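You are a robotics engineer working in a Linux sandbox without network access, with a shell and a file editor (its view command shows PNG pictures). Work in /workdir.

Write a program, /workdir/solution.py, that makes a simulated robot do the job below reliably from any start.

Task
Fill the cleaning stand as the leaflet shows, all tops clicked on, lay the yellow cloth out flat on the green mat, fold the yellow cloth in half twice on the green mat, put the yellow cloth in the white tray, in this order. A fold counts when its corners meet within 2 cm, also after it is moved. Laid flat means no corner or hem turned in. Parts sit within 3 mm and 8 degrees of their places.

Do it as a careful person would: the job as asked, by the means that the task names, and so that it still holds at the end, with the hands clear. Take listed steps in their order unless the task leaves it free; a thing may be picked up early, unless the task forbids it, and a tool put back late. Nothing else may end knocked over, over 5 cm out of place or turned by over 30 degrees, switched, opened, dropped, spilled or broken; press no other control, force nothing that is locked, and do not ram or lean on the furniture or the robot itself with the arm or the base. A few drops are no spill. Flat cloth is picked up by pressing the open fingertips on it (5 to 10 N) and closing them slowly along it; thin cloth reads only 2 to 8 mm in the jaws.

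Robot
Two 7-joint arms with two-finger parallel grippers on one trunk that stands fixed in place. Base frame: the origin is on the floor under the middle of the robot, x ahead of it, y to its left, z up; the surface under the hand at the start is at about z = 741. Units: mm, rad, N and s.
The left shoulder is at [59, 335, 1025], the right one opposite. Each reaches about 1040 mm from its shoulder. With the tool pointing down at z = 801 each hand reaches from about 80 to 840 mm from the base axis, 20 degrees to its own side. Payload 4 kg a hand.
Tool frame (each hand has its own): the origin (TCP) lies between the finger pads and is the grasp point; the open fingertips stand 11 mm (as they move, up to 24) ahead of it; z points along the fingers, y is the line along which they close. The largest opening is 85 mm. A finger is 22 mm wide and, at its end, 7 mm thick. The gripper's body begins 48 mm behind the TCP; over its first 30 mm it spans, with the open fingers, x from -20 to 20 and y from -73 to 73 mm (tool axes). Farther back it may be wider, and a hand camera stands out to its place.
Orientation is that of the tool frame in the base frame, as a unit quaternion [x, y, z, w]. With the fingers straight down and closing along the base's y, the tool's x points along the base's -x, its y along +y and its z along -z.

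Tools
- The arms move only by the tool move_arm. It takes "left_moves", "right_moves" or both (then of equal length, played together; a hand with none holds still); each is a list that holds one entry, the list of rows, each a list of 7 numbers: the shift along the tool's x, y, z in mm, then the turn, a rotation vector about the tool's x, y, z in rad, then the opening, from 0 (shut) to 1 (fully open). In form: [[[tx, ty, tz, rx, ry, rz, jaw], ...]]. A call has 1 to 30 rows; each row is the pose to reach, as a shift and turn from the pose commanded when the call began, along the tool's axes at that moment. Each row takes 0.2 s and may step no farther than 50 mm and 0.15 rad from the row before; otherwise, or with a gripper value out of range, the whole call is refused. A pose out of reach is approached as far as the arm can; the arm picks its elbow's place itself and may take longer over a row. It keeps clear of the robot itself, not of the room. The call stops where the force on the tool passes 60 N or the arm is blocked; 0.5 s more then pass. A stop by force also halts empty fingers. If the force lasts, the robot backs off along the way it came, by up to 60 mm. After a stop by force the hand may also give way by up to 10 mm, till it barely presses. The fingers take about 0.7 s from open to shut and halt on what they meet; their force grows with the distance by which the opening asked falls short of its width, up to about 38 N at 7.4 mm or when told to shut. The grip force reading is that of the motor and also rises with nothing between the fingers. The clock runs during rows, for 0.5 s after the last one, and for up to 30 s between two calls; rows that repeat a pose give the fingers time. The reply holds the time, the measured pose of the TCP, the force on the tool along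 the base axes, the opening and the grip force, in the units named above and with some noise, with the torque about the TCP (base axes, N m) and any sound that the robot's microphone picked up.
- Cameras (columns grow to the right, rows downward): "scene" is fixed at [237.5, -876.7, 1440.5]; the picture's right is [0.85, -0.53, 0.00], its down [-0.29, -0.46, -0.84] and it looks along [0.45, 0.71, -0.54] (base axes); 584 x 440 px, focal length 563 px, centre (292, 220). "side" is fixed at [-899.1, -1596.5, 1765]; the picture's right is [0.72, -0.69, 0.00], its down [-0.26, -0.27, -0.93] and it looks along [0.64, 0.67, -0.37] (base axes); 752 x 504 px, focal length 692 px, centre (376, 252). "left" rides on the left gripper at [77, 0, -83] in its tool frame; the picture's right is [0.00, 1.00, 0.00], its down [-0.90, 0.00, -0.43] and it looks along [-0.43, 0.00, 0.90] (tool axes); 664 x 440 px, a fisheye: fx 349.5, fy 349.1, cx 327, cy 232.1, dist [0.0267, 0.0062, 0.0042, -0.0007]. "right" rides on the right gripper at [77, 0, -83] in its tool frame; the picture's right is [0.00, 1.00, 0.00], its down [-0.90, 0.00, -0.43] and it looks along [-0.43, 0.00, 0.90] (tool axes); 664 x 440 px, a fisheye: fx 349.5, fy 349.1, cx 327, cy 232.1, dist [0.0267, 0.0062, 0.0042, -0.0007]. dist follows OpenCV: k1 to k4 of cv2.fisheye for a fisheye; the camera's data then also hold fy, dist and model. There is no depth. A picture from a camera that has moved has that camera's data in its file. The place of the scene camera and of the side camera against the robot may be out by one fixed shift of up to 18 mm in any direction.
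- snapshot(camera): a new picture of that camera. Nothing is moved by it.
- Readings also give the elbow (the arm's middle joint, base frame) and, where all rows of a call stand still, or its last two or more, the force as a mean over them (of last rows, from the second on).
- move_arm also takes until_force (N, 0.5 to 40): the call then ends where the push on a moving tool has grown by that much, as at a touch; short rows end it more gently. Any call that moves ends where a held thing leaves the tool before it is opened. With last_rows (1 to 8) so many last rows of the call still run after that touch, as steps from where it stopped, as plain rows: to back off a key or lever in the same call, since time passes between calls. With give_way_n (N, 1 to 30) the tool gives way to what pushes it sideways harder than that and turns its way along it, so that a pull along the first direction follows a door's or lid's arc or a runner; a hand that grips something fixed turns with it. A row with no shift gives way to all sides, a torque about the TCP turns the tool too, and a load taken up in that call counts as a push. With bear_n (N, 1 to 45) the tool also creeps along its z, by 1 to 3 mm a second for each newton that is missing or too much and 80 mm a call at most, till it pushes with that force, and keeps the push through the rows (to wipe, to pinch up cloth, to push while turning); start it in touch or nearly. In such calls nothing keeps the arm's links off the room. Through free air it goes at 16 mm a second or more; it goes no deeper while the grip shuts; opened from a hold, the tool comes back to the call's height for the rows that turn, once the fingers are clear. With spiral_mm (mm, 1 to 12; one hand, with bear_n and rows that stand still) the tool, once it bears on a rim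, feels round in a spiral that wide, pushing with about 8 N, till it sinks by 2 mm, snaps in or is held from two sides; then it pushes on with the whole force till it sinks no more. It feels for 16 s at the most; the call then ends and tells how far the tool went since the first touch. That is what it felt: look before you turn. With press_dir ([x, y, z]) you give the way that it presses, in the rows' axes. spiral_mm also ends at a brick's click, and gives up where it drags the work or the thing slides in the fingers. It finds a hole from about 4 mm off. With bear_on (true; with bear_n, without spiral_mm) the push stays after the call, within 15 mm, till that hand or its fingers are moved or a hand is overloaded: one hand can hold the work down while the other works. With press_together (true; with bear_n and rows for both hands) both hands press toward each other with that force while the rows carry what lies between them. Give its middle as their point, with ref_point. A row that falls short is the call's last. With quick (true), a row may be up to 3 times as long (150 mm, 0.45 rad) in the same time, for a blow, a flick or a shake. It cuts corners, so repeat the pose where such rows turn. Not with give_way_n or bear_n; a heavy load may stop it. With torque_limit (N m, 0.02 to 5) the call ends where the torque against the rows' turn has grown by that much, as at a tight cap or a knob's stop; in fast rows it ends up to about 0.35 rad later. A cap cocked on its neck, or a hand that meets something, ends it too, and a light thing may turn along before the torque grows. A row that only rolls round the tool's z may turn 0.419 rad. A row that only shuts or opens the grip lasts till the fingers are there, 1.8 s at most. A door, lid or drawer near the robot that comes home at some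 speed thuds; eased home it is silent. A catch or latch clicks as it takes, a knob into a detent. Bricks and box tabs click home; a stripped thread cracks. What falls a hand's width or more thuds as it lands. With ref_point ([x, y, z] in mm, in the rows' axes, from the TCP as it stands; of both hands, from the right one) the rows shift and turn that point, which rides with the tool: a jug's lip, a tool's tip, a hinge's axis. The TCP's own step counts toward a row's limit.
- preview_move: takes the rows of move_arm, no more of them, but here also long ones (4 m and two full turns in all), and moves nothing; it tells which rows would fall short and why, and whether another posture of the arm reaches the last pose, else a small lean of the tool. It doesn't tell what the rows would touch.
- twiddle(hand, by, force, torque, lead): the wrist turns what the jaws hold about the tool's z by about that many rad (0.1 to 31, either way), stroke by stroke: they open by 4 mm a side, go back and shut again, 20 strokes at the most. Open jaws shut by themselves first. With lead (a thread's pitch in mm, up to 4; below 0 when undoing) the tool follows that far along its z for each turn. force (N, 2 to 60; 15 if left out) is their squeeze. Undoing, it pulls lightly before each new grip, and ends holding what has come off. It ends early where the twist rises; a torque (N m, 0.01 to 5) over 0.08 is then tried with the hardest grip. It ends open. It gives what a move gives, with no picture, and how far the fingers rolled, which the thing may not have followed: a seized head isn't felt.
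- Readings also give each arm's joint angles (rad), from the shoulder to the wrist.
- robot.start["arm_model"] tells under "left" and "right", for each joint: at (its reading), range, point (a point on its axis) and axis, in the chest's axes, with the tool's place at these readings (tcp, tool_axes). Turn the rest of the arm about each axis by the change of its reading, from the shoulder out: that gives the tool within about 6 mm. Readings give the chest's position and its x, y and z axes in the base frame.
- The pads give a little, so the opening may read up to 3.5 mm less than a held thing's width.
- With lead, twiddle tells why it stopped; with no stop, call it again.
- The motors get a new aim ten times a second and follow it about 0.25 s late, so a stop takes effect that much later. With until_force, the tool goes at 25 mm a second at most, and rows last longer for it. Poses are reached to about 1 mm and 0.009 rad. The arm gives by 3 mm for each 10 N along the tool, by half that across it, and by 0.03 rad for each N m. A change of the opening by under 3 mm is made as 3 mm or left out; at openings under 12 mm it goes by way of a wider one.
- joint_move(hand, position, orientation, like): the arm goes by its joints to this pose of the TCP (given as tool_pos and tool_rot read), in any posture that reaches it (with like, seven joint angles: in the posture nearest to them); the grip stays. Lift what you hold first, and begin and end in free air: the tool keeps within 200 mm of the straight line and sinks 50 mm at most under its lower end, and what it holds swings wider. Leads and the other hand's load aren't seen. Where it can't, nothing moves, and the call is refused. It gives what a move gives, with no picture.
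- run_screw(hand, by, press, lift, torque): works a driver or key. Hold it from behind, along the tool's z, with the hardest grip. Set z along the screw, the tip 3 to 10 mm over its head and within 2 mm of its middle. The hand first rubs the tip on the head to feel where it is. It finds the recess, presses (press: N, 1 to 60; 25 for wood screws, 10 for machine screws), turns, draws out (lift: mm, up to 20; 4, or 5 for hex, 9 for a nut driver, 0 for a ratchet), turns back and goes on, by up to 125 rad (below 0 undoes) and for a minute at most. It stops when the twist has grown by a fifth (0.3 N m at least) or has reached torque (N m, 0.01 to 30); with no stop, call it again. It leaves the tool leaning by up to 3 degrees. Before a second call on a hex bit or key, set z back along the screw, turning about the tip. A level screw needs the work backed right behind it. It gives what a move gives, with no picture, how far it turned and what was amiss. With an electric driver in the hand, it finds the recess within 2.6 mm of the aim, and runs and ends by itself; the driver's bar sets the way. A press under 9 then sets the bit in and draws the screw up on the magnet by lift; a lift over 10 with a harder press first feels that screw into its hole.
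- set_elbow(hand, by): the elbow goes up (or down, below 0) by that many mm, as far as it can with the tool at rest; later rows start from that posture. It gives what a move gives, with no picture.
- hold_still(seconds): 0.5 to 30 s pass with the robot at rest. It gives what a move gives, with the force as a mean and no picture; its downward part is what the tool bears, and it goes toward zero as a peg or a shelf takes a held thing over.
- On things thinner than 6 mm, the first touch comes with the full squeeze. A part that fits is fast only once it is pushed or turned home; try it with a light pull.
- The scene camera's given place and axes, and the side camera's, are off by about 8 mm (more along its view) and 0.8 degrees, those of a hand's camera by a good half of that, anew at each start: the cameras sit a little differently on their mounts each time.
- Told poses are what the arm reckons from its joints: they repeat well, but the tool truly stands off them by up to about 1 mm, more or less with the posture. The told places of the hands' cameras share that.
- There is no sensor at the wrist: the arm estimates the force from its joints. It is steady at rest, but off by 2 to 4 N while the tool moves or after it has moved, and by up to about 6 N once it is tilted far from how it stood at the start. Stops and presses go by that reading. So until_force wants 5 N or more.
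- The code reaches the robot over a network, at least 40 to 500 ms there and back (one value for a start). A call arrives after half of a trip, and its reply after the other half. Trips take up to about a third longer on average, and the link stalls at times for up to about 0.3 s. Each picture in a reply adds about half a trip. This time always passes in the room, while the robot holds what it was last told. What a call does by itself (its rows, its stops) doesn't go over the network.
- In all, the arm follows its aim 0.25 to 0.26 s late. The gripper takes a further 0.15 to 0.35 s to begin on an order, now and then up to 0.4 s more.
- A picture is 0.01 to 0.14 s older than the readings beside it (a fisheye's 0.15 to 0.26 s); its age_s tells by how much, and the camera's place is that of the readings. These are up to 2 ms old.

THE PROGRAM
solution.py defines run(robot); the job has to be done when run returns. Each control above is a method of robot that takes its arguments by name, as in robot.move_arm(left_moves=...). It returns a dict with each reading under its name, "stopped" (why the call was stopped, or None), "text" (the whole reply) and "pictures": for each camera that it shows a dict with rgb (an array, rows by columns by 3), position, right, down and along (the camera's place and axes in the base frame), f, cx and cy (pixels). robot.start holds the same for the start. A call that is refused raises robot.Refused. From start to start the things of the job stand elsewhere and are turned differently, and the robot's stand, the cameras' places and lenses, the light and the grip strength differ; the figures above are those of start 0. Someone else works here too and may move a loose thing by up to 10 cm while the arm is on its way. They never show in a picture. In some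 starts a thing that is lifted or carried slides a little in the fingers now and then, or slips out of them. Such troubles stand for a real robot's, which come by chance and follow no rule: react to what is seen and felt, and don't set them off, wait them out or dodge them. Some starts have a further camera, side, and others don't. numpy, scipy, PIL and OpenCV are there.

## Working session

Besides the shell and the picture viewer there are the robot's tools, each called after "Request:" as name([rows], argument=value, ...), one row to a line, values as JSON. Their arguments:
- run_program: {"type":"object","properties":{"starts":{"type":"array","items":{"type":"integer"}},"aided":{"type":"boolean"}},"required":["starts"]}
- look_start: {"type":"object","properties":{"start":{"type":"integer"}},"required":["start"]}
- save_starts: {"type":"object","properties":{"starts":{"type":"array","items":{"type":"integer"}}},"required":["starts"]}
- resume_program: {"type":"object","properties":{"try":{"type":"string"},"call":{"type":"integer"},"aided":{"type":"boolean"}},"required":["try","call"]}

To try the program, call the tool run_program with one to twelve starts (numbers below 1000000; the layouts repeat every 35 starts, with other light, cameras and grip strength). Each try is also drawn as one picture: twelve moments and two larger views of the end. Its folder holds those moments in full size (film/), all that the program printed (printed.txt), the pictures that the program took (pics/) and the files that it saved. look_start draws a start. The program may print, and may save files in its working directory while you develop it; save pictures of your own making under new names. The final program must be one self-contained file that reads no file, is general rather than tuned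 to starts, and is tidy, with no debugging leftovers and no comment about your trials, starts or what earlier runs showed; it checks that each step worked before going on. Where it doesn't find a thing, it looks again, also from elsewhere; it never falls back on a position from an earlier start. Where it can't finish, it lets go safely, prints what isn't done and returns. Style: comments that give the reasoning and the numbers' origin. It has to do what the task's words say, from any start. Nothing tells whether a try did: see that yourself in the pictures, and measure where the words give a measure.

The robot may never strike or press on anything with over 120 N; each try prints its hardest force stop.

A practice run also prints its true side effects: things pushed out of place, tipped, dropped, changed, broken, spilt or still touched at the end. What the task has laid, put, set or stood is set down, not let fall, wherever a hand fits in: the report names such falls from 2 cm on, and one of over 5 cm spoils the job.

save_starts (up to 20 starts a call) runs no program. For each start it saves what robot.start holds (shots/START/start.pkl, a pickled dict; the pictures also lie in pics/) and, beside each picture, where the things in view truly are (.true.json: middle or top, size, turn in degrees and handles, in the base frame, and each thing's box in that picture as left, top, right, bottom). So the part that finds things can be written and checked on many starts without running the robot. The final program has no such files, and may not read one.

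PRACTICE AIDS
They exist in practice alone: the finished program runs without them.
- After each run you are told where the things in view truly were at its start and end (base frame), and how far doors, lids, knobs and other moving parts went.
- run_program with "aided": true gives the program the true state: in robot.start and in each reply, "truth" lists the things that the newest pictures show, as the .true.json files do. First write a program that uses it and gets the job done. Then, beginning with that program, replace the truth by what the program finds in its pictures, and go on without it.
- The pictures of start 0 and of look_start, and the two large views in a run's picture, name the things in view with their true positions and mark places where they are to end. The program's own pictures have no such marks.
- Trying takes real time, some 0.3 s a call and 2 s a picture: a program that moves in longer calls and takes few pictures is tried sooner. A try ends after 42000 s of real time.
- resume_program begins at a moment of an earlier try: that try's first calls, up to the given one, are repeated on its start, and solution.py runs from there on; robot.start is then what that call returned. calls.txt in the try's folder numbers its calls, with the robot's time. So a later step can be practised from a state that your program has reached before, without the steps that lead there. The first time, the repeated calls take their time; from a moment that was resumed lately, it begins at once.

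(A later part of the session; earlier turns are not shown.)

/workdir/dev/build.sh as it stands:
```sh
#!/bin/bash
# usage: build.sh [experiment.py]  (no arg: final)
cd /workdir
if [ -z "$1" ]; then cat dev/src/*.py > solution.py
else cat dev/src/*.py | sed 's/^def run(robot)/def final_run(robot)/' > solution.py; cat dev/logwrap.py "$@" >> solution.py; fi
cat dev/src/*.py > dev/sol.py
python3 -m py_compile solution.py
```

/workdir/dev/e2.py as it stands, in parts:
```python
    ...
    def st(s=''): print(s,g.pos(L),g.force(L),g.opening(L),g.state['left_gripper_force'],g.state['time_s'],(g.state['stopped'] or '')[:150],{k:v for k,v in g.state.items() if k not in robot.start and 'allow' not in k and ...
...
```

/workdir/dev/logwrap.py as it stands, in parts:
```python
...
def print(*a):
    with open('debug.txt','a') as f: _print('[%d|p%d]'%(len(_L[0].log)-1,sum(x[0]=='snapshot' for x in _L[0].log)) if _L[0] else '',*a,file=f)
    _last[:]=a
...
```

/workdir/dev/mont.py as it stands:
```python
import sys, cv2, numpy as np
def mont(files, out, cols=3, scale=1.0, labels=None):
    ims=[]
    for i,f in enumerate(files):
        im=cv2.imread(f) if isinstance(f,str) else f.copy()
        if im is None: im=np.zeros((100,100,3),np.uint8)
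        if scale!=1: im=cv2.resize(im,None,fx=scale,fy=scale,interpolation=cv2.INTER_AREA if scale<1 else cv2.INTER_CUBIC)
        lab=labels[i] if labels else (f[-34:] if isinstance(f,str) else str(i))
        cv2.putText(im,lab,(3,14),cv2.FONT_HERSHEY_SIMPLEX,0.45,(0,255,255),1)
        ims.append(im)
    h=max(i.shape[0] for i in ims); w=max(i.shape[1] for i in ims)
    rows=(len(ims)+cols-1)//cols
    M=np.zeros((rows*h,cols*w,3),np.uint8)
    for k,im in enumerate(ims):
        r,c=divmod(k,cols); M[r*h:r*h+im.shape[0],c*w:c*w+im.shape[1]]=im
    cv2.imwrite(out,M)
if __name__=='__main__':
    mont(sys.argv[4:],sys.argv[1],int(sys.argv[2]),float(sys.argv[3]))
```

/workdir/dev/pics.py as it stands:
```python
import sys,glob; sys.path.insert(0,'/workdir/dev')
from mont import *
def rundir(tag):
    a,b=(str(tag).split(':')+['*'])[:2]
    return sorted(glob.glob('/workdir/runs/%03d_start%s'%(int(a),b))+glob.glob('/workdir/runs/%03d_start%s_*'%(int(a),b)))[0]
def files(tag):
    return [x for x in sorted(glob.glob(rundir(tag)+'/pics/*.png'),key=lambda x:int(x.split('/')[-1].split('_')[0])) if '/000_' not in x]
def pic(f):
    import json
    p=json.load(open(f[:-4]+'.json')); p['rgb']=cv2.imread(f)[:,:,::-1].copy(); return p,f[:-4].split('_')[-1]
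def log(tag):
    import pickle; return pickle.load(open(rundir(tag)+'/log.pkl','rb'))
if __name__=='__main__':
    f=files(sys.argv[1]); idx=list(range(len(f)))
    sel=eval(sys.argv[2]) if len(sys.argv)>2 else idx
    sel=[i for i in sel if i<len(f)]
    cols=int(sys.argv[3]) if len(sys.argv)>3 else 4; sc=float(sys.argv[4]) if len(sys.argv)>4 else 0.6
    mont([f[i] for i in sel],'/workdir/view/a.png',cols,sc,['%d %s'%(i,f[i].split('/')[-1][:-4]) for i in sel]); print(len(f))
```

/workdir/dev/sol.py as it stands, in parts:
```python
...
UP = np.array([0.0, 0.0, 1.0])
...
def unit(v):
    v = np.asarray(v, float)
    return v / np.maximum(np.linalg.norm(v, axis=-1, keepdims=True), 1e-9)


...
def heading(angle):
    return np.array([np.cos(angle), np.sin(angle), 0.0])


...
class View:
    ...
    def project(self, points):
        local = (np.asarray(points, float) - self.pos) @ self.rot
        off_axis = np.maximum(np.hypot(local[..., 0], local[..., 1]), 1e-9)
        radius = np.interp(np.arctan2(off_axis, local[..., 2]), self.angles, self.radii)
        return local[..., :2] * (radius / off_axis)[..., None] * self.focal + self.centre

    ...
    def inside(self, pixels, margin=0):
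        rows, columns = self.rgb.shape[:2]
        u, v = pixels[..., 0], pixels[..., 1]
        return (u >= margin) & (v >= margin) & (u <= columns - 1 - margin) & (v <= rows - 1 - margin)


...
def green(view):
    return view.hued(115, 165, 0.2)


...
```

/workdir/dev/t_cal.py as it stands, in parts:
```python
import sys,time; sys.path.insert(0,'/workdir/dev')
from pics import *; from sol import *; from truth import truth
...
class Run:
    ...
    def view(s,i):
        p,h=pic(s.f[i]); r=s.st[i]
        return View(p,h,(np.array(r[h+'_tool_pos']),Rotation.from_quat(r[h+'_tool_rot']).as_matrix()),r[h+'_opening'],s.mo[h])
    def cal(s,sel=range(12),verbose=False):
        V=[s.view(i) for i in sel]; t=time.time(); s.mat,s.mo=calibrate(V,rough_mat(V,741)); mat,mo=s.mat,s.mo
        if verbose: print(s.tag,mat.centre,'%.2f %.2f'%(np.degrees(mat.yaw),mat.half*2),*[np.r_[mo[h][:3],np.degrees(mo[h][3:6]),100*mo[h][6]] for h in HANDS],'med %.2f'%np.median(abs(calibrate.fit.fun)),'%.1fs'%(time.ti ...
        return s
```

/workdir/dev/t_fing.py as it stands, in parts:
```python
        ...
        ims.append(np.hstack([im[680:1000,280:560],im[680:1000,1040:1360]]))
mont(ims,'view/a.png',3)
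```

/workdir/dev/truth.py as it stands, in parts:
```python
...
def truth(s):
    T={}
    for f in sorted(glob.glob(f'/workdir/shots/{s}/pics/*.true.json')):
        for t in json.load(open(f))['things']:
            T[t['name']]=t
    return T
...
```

Request:
run_program(starts=[24], aided=true)

```text
start 24: the program ran to its end; ended at 223 s after 140 calls; force stops 0; side effects: none; picture: runs/007_start24/film.png
truly, at the start (base frame, mm): screen spray bottle middle [530.0, 151.0, 780.0], turned 128.0 degrees; dust blower bulb middle [614.0, 171.0, 777.0], turned 180.0 degrees; glue remover bottle middle [645.0, 286.0, 770.0], turned 166.0 degrees; swab tube middle [469.0, 323.0, 773.0], turned -176.0 degrees; lens brush middle [596.0, 236.0, 771.0], turned -65.0 degrees; spray cap middle [544.0, 293.0, 749.0], turned 157.0 degrees; blower nozzle middle [575.0, 373.0, 744.0], turned -50.0 degrees; dropper cap middle [492.0, 240.0, 745.0], turned -107.0 degrees; swab cap middle [495.0, 368.0, 745.0], turned 27.0 degrees; yellow cloth middle [502.0, -446.0, 753.0], its own corners [[588.0, -444.0, 737.0], [538.0, -512.0, 737.0], [429.0, -439.0, 737.0], [463.0, -324.0, 737.0]], 30% lying open; green mat top [624.0, -89.0, 738.0], turned -94.0 degrees; tray top [759.0, -468.0, 740.0], turned -88.0 degrees; cleaning stand middle [718.0, 235.0, 751.0], turned -94.0 degrees
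truly, at the end (base frame, mm): screen spray bottle middle [666.0, 317.0, 788.0], turned 149.0 degrees; dust blower bulb middle [680.0, 263.0, 785.0], turned -163.0 degrees; glue remover bottle middle [690.0, 218.0, 778.0], turned -177.0 degrees; swab tube middle [698.0, 185.0, 781.0], turned -158.0 degrees; lens brush middle [705.0, 155.0, 779.0], turned -45.0 degrees; spray cap middle [666.0, 317.0, 823.0], turned 180.0 degrees; dropper cap middle [492.0, 240.0, 745.0], turned -107.0 degrees; swab cap middle [771.0, 200.0, 745.0], turned 175.0 degrees; yellow cloth middle [502.0, -446.0, 753.0], its own corners [[588.0, -444.0, 737.0], [538.0, -512.0, 737.0], [429.0, -439.0, 737.0], [463.0, -324.0, 737.0]], 30% lying open; green mat top [624.0, -89.0, 738.0], turned -94.0 degrees; tray top [759.0, -468.0, 740.0], turned -88.0 degrees; cleaning stand middle [685.0, 241.0, 751.0], turned -77.0 degrees
truly, parts that move: teal mailer left inner wall turns from 90 (shut) to 0 (open) degrees: 0 at the start, 0 to 0 on the way, 0 at the end
real 191 s; [370.8, 370.9, 1306.1]
```

```bash
cd /workdir; grep -v "^right_\|^left_\|^chest\|cleaning stand" runs/007*/debug.txt | sed "s/'size.*'yaw'//; s/, 'box.*//; s/the force on the tool changed.*on the r/FORCE/" | cut -c1-260; cat > /tmp/t.py <<'E'
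import sys; sys.path.insert(0,'/workdir/dev')
from t_cal import *
r=Run('7:24',Run('6:24').cal().mo); n=len(r.f); ims=[]
for i in range(n-4,n):
    v=r.view(i); c=np.array(r.st[i]['right_tool_pos'])
    X,Z=np.meshgrid(np.arange(-100,130,.5),np.arange(260,-40,-.5))
    im=cv2.remap(v.rgb[:,:,::-1],v.project(c+X[...,None]*[1,0,0]+Z[...,None]*UP).astype(np.float32),None,cv2.INTER_CUBIC)
    for z in range(-20,260,20): cv2.line(im,(0,520-2*z),(460,520-2*z),(0,0,160)); cv2.putText(im,str(z),(2,518-2*z),0,.4,(0,0,255))
    for x in range(-80,130,20): cv2.line(im,(200+2*x,0),(200+2*x,600),(0,0,160)); cv2.putText(im,str(x),(200+2*x,595),0,.4,(0,0,255))
    ims.append(im)
cv2.imwrite('view/a.png',np.hstack(ims))
E
python3 /tmp/t.py
```

```text
[9|p1] screen spray bottle [530.6 149.7 794. ] [-0.5  1.5  0. ] 46.4 0.1 19.1  {}
[10|p1] grip [530.2 150.4 794. ] [-0.4  1.   1.2] 32.3 44.1 22.2  {'left_mean force': [-0.27, 0.9, 0.81]}
[16|p3] {'name': 'screen spray bottle', 'centre': [723.0, 313.0, 813.0], : 128.0, 'tilt': 0, 'foot_top_z': [769.0, 857.0]}
[16|p3] above [723.3 312.2 826.8] [-0.8 -0.1  1.6] 32.3 43.9 28.9  {}
[17|p3] touch [724.3 311.8 802.1] [1.  1.4 3.1] 32.3 43.5 32.2 stopped in row 9 (left hand): FORCEow's line, as far along as the tool got"}
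[17|p3] foot at 8.708207559001153
[18|p4] {'name': 'screen spray bottle', 'centre': [724.0, 312.0, 788.0], : 128.0, 'tilt': 0, 'foot_top_z': [744.0, 832.0]}
[21|p5] {'name': 'screen spray bottle', 'centre': [724.0, 312.0, 788.0], : 128.0, 'tilt': 0, 'foot_top_z': [744.0, 832.0]}
[25|p6] dust blower bulb [614.  171.7 789.4] [1.5 0.8 0.8] 57.4 0.1 41.8  {}
[26|p6] grip [614.  171.5 789.6] [1.4 0.9 3.4] 43.3 42.4 44.9  {'left_mean force': [1.4, 0.89, 1.99]}
[32|p8] {'name': 'dust blower bulb', 'centre': [719.0, 258.0, 811.0], : -180.0, 'tilt': 0, 'foot_top_z': [770.0, 852.0]}
[32|p8] above [718.9 258.4 823.9] [0.9 0.5 0.3] 43.3 42.3 52.0  {}
[33|p8] touch [720.2 258.3 797.5] [0.5 2.  3.6] 43.3 42.0 55.3 stopped in row 9 (left hand): FORCEow's line, as far along as the tool got"}
[33|p8] foot at 8.494419315133086
[34|p9] {'name': 'dust blower bulb', 'centre': [720.0, 258.0, 785.0], : -180.0, 'tilt': 0, 'foot_top_z': [744.0, 825.0]}
[37|p10] {'name': 'dust blower bulb', 'centre': [719.0, 258.0, 785.0], : 179.0, 'tilt': 0, 'foot_top_z': [744.0, 825.0]}
[41|p11] glue remover bottle [644.9 285.5 790.7] [0.2 0.  1.2] 36.5 0.1 66.0  {}
[42|p11] grip [644.2 285.5 790.5] [1.  0.7 1.5] 23.6 44.2 68.9  {'left_mean force': [0.94, 0.53, 1.43]}
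[48|p13] {'name': 'glue remover bottle', 'centre': [716.0, 211.0, 804.0], : 166.0, 'tilt': 0, 'foot_top_z': [770.0, 839.0]}
[48|p13] above [716.7 210.6 824.8] [1.4 0.1 1.4] 23.6 43.4 76.7  {}
[49|p13] touch [716.7 211.1 798.6] [0.1 1.7 1.8] 23.6 43.7 80.1 stopped in row 10 (left hand): FORCEow's line, as far along as the tool got"}
[49|p13] foot at 8.437303355675908
[50|p14] {'name': 'glue remover bottle', 'centre': [716.0, 212.0, 778.0], : 166.0, 'tilt': 0, 'foot_top_z': [744.0, 812.0]}
[53|p15] {'name': 'glue remover bottle', 'centre': [716.0, 212.0, 778.0], : 165.0, 'tilt': 0, 'foot_top_z': [744.0, 812.0]}
[57|p16] swab tube [469.3 322.9 794.8] [0.4 0.7 1.6] 32.3 0.1 91.8  {}
[58|p16] grip [468.3 323.3 794.6] [0.7 1.3 0.7] 19.8 44.0 94.7  {'left_mean force': [0.65, 1.28, 0.77]}
[64|p18] {'name': 'swab tube', 'centre': [713.0, 177.0, 807.0], : -176.0, 'tilt': 1, 'foot_top_z': [769.0, 844.0]}
[64|p18] above [713.9 178.2 828.1] [-0.3  1.3  1.3] 19.8 43.4 102.0  {}
[65|p18] touch [713.6 176.8 802.5] [1.3 0.2 2. ] 19.8 43.2 105.3 stopped in row 9 (left hand): FORCEow's line, as far along as the tool got"}
[65|p18] foot at 8.154539654460223
[66|p19] {'name': 'swab tube', 'centre': [713.0, 177.0, 781.0], : -176.0, 'tilt': 1, 'foot_top_z': [744.0, 818.0]}
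[69|p20] {'name': 'swab tube', 'centre': [713.0, 177.0, 781.0], : -176.0, 'tilt': 0, 'foot_top_z': [744.0, 818.0]}
[73|p21] lens brush [596.4 236.7 791.1] [-0.8  0.4  1.9] 28.5 0.1 114.7  {}
[74|p21] grip [596.3 236.4 791. ] [-0.4 -0.1  2.1] 16.0 44.4 117.8  {'left_mean force': [-0.4, -0.02, 2.0]}
[80|p23] {'name': 'lens brush', 'centre': [711.0, 147.0, 804.0], : -64.0, 'tilt': 0, 'foot_top_z': [770.0, 839.0]}
[80|p23] above [711.5 147.5 824.5] [0.  1.7 1.7] 15.6 43.5 124.8  {}
[81|p23] touch [711.6 147.3 798.5] [0.4 1.4 3.2] 15.6 43.9 128.2 stopped in row 10 (left hand): FORCEow's line, as far along as the tool got"}
[81|p23] foot at 8.042360405984255
[82|p24] {'name': 'lens brush', 'centre': [711.0, 147.0, 779.0], : -64.0, 'tilt': 0, 'foot_top_z': [744.0, 813.0]}
[85|p25] {'name': 'lens brush', 'centre': [711.0, 147.0, 779.0], : -64.0, 'tilt': 0, 'foot_top_z': [744.0, 813.0]}
[89|p26] spray cap [544.3 292.4 765.2] [-0.3  1.   1.6] 37.6 0.1 138.7  {}
[90|p26] grip [544.3 292.5 765.2] [-0.2  0.9  1.7] 24.3 44.2 141.8  {'left_mean force': [-0.21, 0.92, 1.61]}
[96|p28] {'name': 'spray cap', 'centre': [723.0, 312.0, 849.0], : 157.0, 'tilt': 0, 'foot_top_z': [836.0, 862.0]}
[96|p28] above [723.4 311.2 864.6] [ 0.1 -0.1  2.7] 23.9 43.9 148.7  {}
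[97|p28] touch [724.8 311.7 840.5] [-1.  -1.1  1.8] 23.9 43.7 151.9 stopped in row 8 (left hand): FORCEow's line, as far along as the tool got"}
[97|p28] foot at 75.39409722328435
[98|p29] {'name': 'spray cap', 'centre': [724.0, 312.0, 825.0], : 157.0, 'tilt': 0, 'foot_top_z': [811.0, 838.0]}
[99|p29] bear15 [725.3 311.7 840.1] [-2.2 -1.6 14.4] 23.9 43.9 154.4  {'left_mean force': [-1.79, -1.43, 11.53]}
[99|p29] foot at 74.99409722328437
[100|p29] bear30 [725.5 311.4 839.2] [-7.9 -1.3 30.1] 23.9 44.2 156.3  {'left_mean force': [-6.5, -1.37, 25.93], 'heard': 'snap'}
[100|p29] foot at 74.0940972232844
[101|p29] bear45 [725.4 311.3 833.9] [-13.6   0.   42.9] 23.9 43.4 158.1  {'left_mean force': [-11.89, -0.53, 38.62]}
[101|p29] foot at 68.79409722328433
[104|p30] {'name': 'spray cap', 'centre': [723.0, 313.0, 823.0], : 160.0, 'tilt': 0, 'foot_top_z': [810.0, 836.0]}
[108|p31] swab cap [495.7 367.6 763.9] [-0.9  0.5 -0.4] 33.1 0.0 168.3  {}
[109|p31] grip [495.6 367.6 763.8] [-0.9  0.5 -0.4] 20.9 44.2 171.2  {'left_mean force': [-0.86, 0.53, -0.35]}
[115|p33] {'name': 'swab cap', 'centre': [714.0, 179.0, 830.0], : 27.0, 'tilt': 0, 'foot_top_z': [821.0, 839.0]}
[115|p33] above [714.3 177.5 848.7] [-0.7 -0.3  1.5] 20.9 44.2 177.8  {}
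[116|p33] touch [713.9 177.2 845.9] [0.8 0.3 2.4] 20.9 43.5 180.2 stopped in row 4 (left hand): FORCEow's line, as far along as the tool got"}
[116|p33] foot at 82.59359122978344
[117|p34] {'name': 'swab cap', 'centre': [714.0, 178.0, 827.0], : 27.0, 'tilt': 0, 'foot_top_z': [818.0, 836.0]}
[118|p34] bear15 [716.6 176.2 845.6] [-0.5 -0.9 14.6] 20.9 44.4 182.7  {'left_mean force': [-0.18, -0.49, 11.48]}
[118|p34] foot at 82.29359122978349
[119|p34] bear30 [719.  175.7 844.9] [-0.4 -0.2 29.7] 20.9 43.8 184.6  {'left_mean force': [-0.79, -0.48, 25.52]}
[119|p34] foot at 81.59359122978344
[120|p34] bear45 [720.  175.9 842.4] [-3.   0.6 43.6] 20.9 43.6 186.5  {'left_mean force': [-2.09, 0.23, 39.16]}
[120|p34] foot at 79.09359122978344
[123|p35] {'name': 'swab cap', 'centre': [771.0, 200.0, 745.0], : 175.0, 'tilt': 180, 'foot_top_z': [736.0, 754.0]}
[125|p35] wall [562.  441.9 918.3] [1.4 0.4 0.5] 0.0 35.1 197.0 stopped in row 14 (left hand): FORCEow's line, as far along as the tool got"}
[125|p35] [-100.96  550.84  171.97]
[128|p35] pose [ 499.8  100.4 1030.2] [0.  0.1 0.2] 85.1 0.2 205.9  {}
[128|p35] [370.8, 370.9, 1306.1]
```

View /workdir/view/a.png

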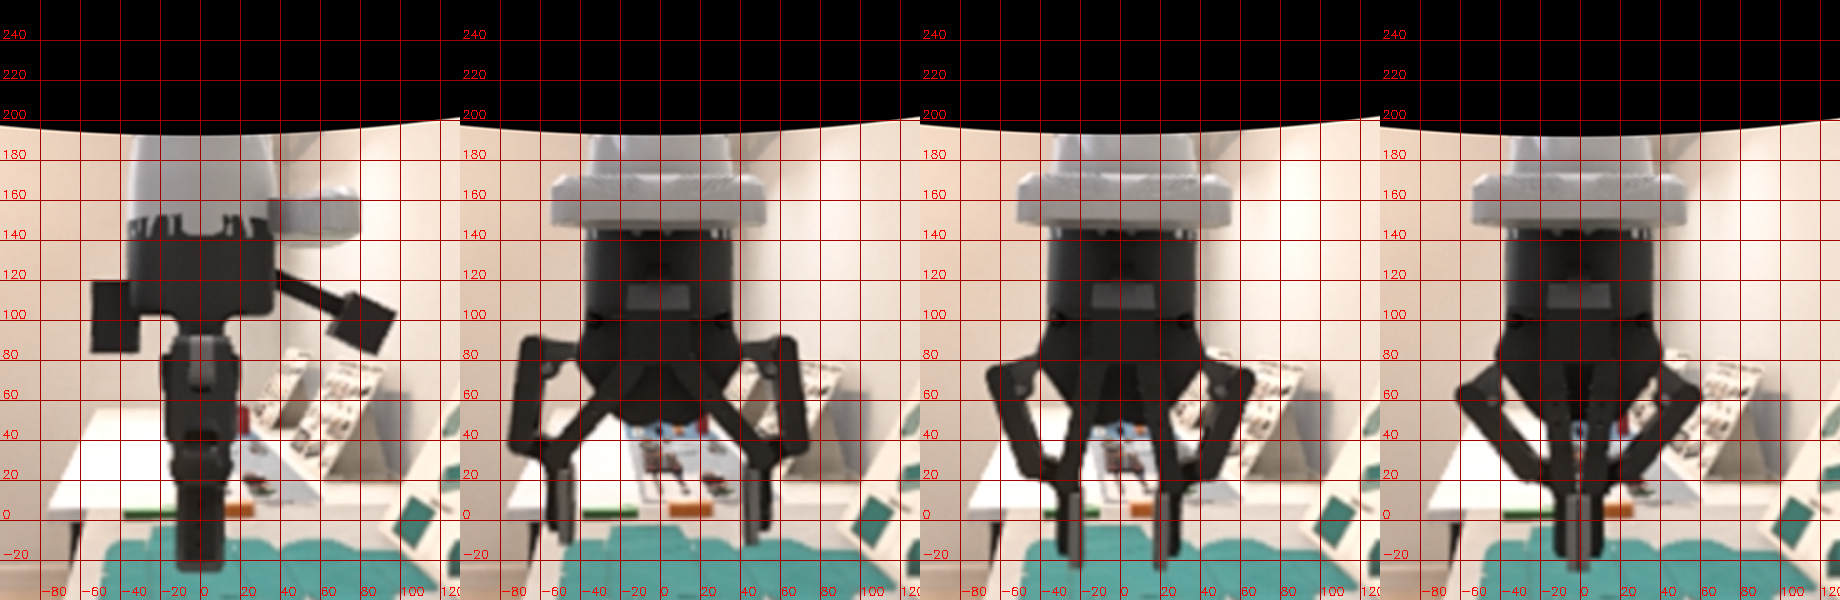

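```bash
cd /workdir
cat > dev/src/40_partmodel.py <<'E'
# ---------------------------------------------------------------- the parts and how they look

class Shape:
    """A solid of revolution. The profile runs from the middle of the foot round to the
    middle of the top as (height, radius, paint of the stretch that ends there)."""

    def __init__(self, name, profile):
        self.name, self.profile = name, profile
        self.height = max(z for z, _, _ in profile)
        self.radius = max(r for _, r, _ in profile)
        self.paints = sorted({paint for _, _, paint in profile if paint})
        self.coarse, self.fine = self.skin(350), self.skin(3000)

    def skin(self, count):
        """About that many even surface points: places, normals scaled by area, paints."""
        stretches = list(zip(self.profile, self.profile[1:]))
        area = sum(np.pi * (a[1] + b[1]) * np.hypot(b[0] - a[0], b[1] - a[1]) for a, b in stretches)
        pitch, places, normals, paints = np.sqrt(area / count), [], [], []
        for (z0, r0, _), (z1, r1, paint) in stretches:
            length = np.hypot(z1 - z0, r1 - r0)
            rings = int(np.ceil(length / pitch))
            for share in (np.arange(rings) + 0.5) / rings:
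                z, r = z0 + share * (z1 - z0), r0 + share * (r1 - r0)
                around = max(6, int(2 * np.pi * r / pitch))
                for k in range(around if paint else 0):
                    out = heading(2 * np.pi * k / around + z)
                    places.append(out * r + UP * z)
                    normals.append((out * (z1 - z0) + UP * (r0 - r1)) * 2 * np.pi * r / around / rings)
                    paints.append(self.paints.index(paint))
        return np.array(places), np.array(normals), np.array(paints)


# Measured in pictures of the calibrated hand camera, to about half a millimetre.
SPRAY = Shape("spray bottle", [
    (0, 0, None), (0, 17, "blue"), (24, 17, "blue"), (50, 17, "white"), (58, 17, "blue"), (64, 15.5, "blue"),
    (66, 9.8, "blue"), (76, 9.8, "white"), (76, 6.2, "white"), (88, 6.2, "white"), (88, 0, "white")])
BULB = Shape("blower bulb", [
    (0, 0, None), (0, 14, "red"), (23, 14, "red"), (31, 19.3, "red"), (39, 21.8, "red"), (46, 22.5, "red"),
    (54, 21.6, "red"), (62, 18.5, "red"), (68, 14, "red"), (72.5, 8, "red"), (73, 4.2, "red"),
    (81, 4.2, "black"), (81, 0, "black")])
GLUE = Shape("glue remover", [
    (0, 0, None), (0, 12, "white"), (39, 12, "white"), (42, 12, "orange"), (47, 12, "white"), (52, 7, "white"),
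    (57, 6, "white"), (68, 1.5, "white"), (68, 0, "white")])
TUBE = Shape("swab tube", [
    (0, 0, None), (0, 10, "purple"), (24, 10, "purple"), (48, 10, "white"), (60, 10, "purple"),
    (60, 8.3, "purple"), (67, 8.3, "white"), (74, 6, "white"), (74, 0, "white")])
BRUSH = Shape("lens brush", [
    (0, 0, None), (0, 8, "teal"), (41, 8, "teal"), (51, 8, None), (51, 6.5, None), (66, 8, "black"),
    (69, 5, "black"), (69, 0, "black")])
SPRAY_CAP = Shape("spray cap", [
    (0, 0, None), (0, 10.3, "hollow"), (0, 12.4, "sky"), (24, 12.4, "sky"), (26, 11, "sky"), (26, 0, "sky")])
NOZZLE = Shape("blower nozzle", [
    (0, 0, None), (0, 8, "black"), (14, 8, "black"), (14.5, 6.5, "black"), (26, 2.5, "black"),
    (43, 1.5, "black"), (43, 0, "black")])
DROPPER_CAP = Shape("dropper cap", [
    (0, 0, None), (0, 6.3, "hollow"), (0, 8.5, "orange"), (20, 8.5, "orange"), (21, 7.5, "orange"),
    (21, 0, "orange")])
SWAB_CAP = Shape("swab cap", [
    (0, 0, None), (0, 8.7, "hollow"), (0, 10.5, "lilac"), (16.5, 10.5, "lilac"), (18, 9.3, "lilac"),
    (18, 0, "lilac")])

# The leaflet: these go into the holes in this order, from the widest to the narrowest,
# and then the tops go on.
BODIES = [SPRAY, BULB, GLUE, TUBE, BRUSH]
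TOPS = [SPRAY_CAP, DROPPER_CAP, SWAB_CAP, NOZZLE]


def axes_along(axis):
    """A frame whose z is the given unit vector."""
    x = unit(np.cross([0.1, 0.3, 0.2], axis))
    return np.column_stack([x, np.cross(axis, x), axis])


E
dev/build.sh; cat >> dev/t_cal.py <<'E'
NAMES=dict(zip(['screen spray bottle','dust blower bulb','glue remover bottle','swab tube','lens brush','spray cap','blower nozzle','dropper cap','swab cap'],[SPRAY,BULB,GLUE,TUBE,BRUSH,SPRAY_CAP,NOZZLE,DROPPER_CAP,SWAB_CAP]))
E
cat > /tmp/t.py <<'E'
import sys; sys.path.insert(0,'/workdir/dev')
from t_cal import *
from collections import defaultdict
S=defaultdict(list)
for s in (0,1,3,24):
    r=Run(f'6:{s}').cal(); T=truth(s)
    for i in range(16,30):
        v=r.view(i)
        for n,sh in NAMES.items():
            ax=UP if T[n]['tilt']==0 else heading(np.radians(T[n]['yaw'])); foot=np.array(T[n]['centre'])-ax*sh.height/2
            F=axes_along(ax); P,N,K=sh.fine; P=foot+P@F.T; N=unit(N@F.T); px=v.project(P)
            if not v.inside(px).all() or px[:,1].max()>285: continue
            ok=np.sum(unit(v.pos-P)*N,1)>0.4
            for k,pt in enumerate(sh.paints):
                m=ok&(K==k)
                if m.sum()>10:
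                    q=np.int32(np.round(px[m])); S[sh.name,pt].append([np.median((v.hue[q[:,1],q[:,0]]+40)%360-40),np.median(v.saturation[q[:,1],q[:,0]]),np.median(v.value[q[:,1],q[:,0]])])
        g=green(v)
        if g.sum()>3000: S['mat','g'].append([np.median(a[g]) for a in (v.hue,v.saturation,v.value)])
for k,a in S.items():
    print(k,len(a),*np.percentile(a,[5,50,95],axis=0).T)
E
python3 /tmp/t.py; python3 dev/pics.py 7:24 "[0,2,7,12,22,25,28,33]" 4 0.7
```

```text
('spray bottle', 'blue') 16 [218.07 218.94 220.7 ] [0.4  0.6  0.67] [0.69 0.84 0.94]
('spray bottle', 'white') 16 [ 67.91 204.47 214.55] [0.02 0.03 0.07] [0.95 1.16 1.38]
('blower bulb', 'black') 24 [  0.76   8.71 227.16] [0.04 0.08 0.4 ] [0.32 0.37 0.62]
('blower bulb', 'red') 24 [2.64 3.   3.39] [0.71 0.72 0.73] [0.83 0.94 1.02]
('glue remover', 'white') 22 [ 33.53  62.2  212.3 ] [0.02 0.03 0.05] [0.93 1.11 1.22]
('swab tube', 'purple') 17 [248.36 265.46 267.21] [0.04 0.36 0.44] [0.64 0.73 0.93]
('swab tube', 'white') 17 [ 48.   191.06 218.62] [0.02 0.02 0.04] [0.9  0.97 1.1 ]
('lens brush', 'black') 29 [21.26 23.28 25.59] [0.17 0.23 0.28] [0.31 0.41 0.44]
('spray cap', 'sky') 38 [215.03 215.81 216.5 ] [0.43 0.47 0.5 ] [1.01 1.24 1.4 ]
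('blower nozzle', 'black') 28 [210.1  228.98 243.  ] [0.02 0.04 0.07] [0.31 0.36 0.45]
('dropper cap', 'orange') 33 [22.32 23.52 24.53] [0.68 0.74 0.78] [1.09 1.2  1.32]
('swab cap', 'lilac') 32 [262.13 264.91 266.28] [0.35 0.39 0.42] [0.95 1.15 1.33]
('mat', 'g') 34 [150.21 152.99 156.54] [0.31 0.32 0.33] [0.82 0.86 0.92]
('glue remover', 'orange') 14 [19.41 23.5  25.23] [0.19 0.26 0.4 ] [0.92 1.06 1.33]
('lens brush', 'teal') 11 [181.67 183.12 184.8 ] [0.38 0.62 0.7 ] [0.49 0.55 0.59]
39
```

View /workdir/view/a.png

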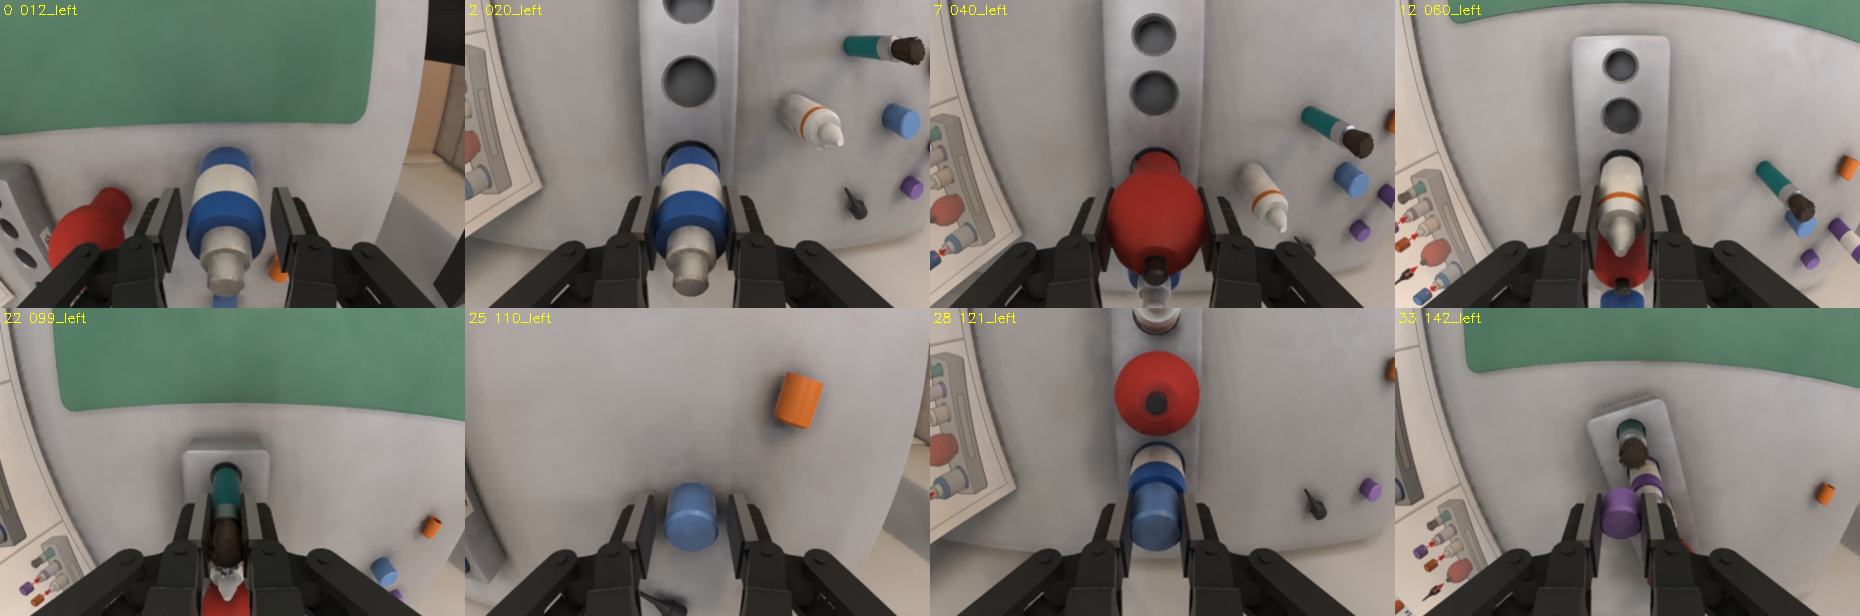

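```bash
cd /workdir && ls dev dev/src runs && wc -l dev/src/* && cat dev/build.sh dev/logwrap.py
```

```text
dev:
build.sh
e1.py
e2.py
kin0.py
lib0.py
logwrap.py
mont.py
pics.py
sol.py
src
t_cal.py
t_cal2.py
t_fing.py
truth.py

dev/src:
00_head.py
10_cam.py
20_arm.py
30_mat.py
40_partmodel.py

runs:
003_start0
004_start1
005_start1
006_start0
006_start1
006_start24
006_start3
007_start24
   70 dev/src/00_head.py
   91 dev/src/10_cam.py
  160 dev/src/20_arm.py
  122 dev/src/30_mat.py
   73 dev/src/40_partmodel.py
  516 total
#!/bin/bash
# usage: build.sh [experiment.py]  (no arg: final)
cd /workdir
if [ -z "$1" ]; then cat dev/src/*.py > solution.py
else cat dev/src/*.py | sed 's/^def run(robot)/def final_run(robot)/' > solution.py; cat dev/logwrap.py "$@" >> solution.py; fi
cat dev/src/*.py > dev/sol.py
python3 -m py_compile solution.py

# ---- dev logging wrapper
import pickle as _pk, time as _tm, traceback as _tb
class _Log:
    def __init__(s,robot):
        s._r=robot; s.start=robot.start; s.Refused=robot.Refused; s.log=[('start',{},s._strip(robot.start))]; s.truth={}; s._tr(robot.start)
    def _tr(s,r):
        t=r.get('truth')
        if t:
            for x in (t['things'] if isinstance(t,dict) else t): s.truth[x['name']]=x
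    def _strip(s,r):
        r=dict(r); r['pictures']={c:{k:v for k,v in p.items() if k!='rgb'} for c,p in (r.get('pictures') or {}).items()}; return r
    def __getattr__(s,n):
        f=getattr(s._r,n)
        def call(**kw):
            t=_tm.time()
            try: r=f(**kw)
            except s.Refused as e:
                s.log.append((n,kw,{'refused':str(e)})); raise
            q=s._strip(r); q['real']=_tm.time()-t; s.log.append((n,kw,q)); s._tr(r); return r
        return call
_print=print
_L=[None]
def print(*a):
    with open('debug.txt','a') as f: _print('[%d|p%d]'%(len(_L[0].log)-1,sum(x[0]=='snapshot' for x in _L[0].log)) if _L[0] else '',*a,file=f)
    _last[:]=a
_last=[]
np.set_printoptions(precision=2,suppress=True,linewidth=200)
def run(robot):
    L=_Log(robot); _L[0]=L; t=_tm.time()
    try: main(L)
    except Exception: print(_tb.format_exc()); _print(_tb.format_exc()[-400:])
    finally:
        _pk.dump(L.log,open('log.pkl','wb')); _print('real %.0f s;'%(_tm.time()-t),' '.join(map(str,_last))[:200])
```

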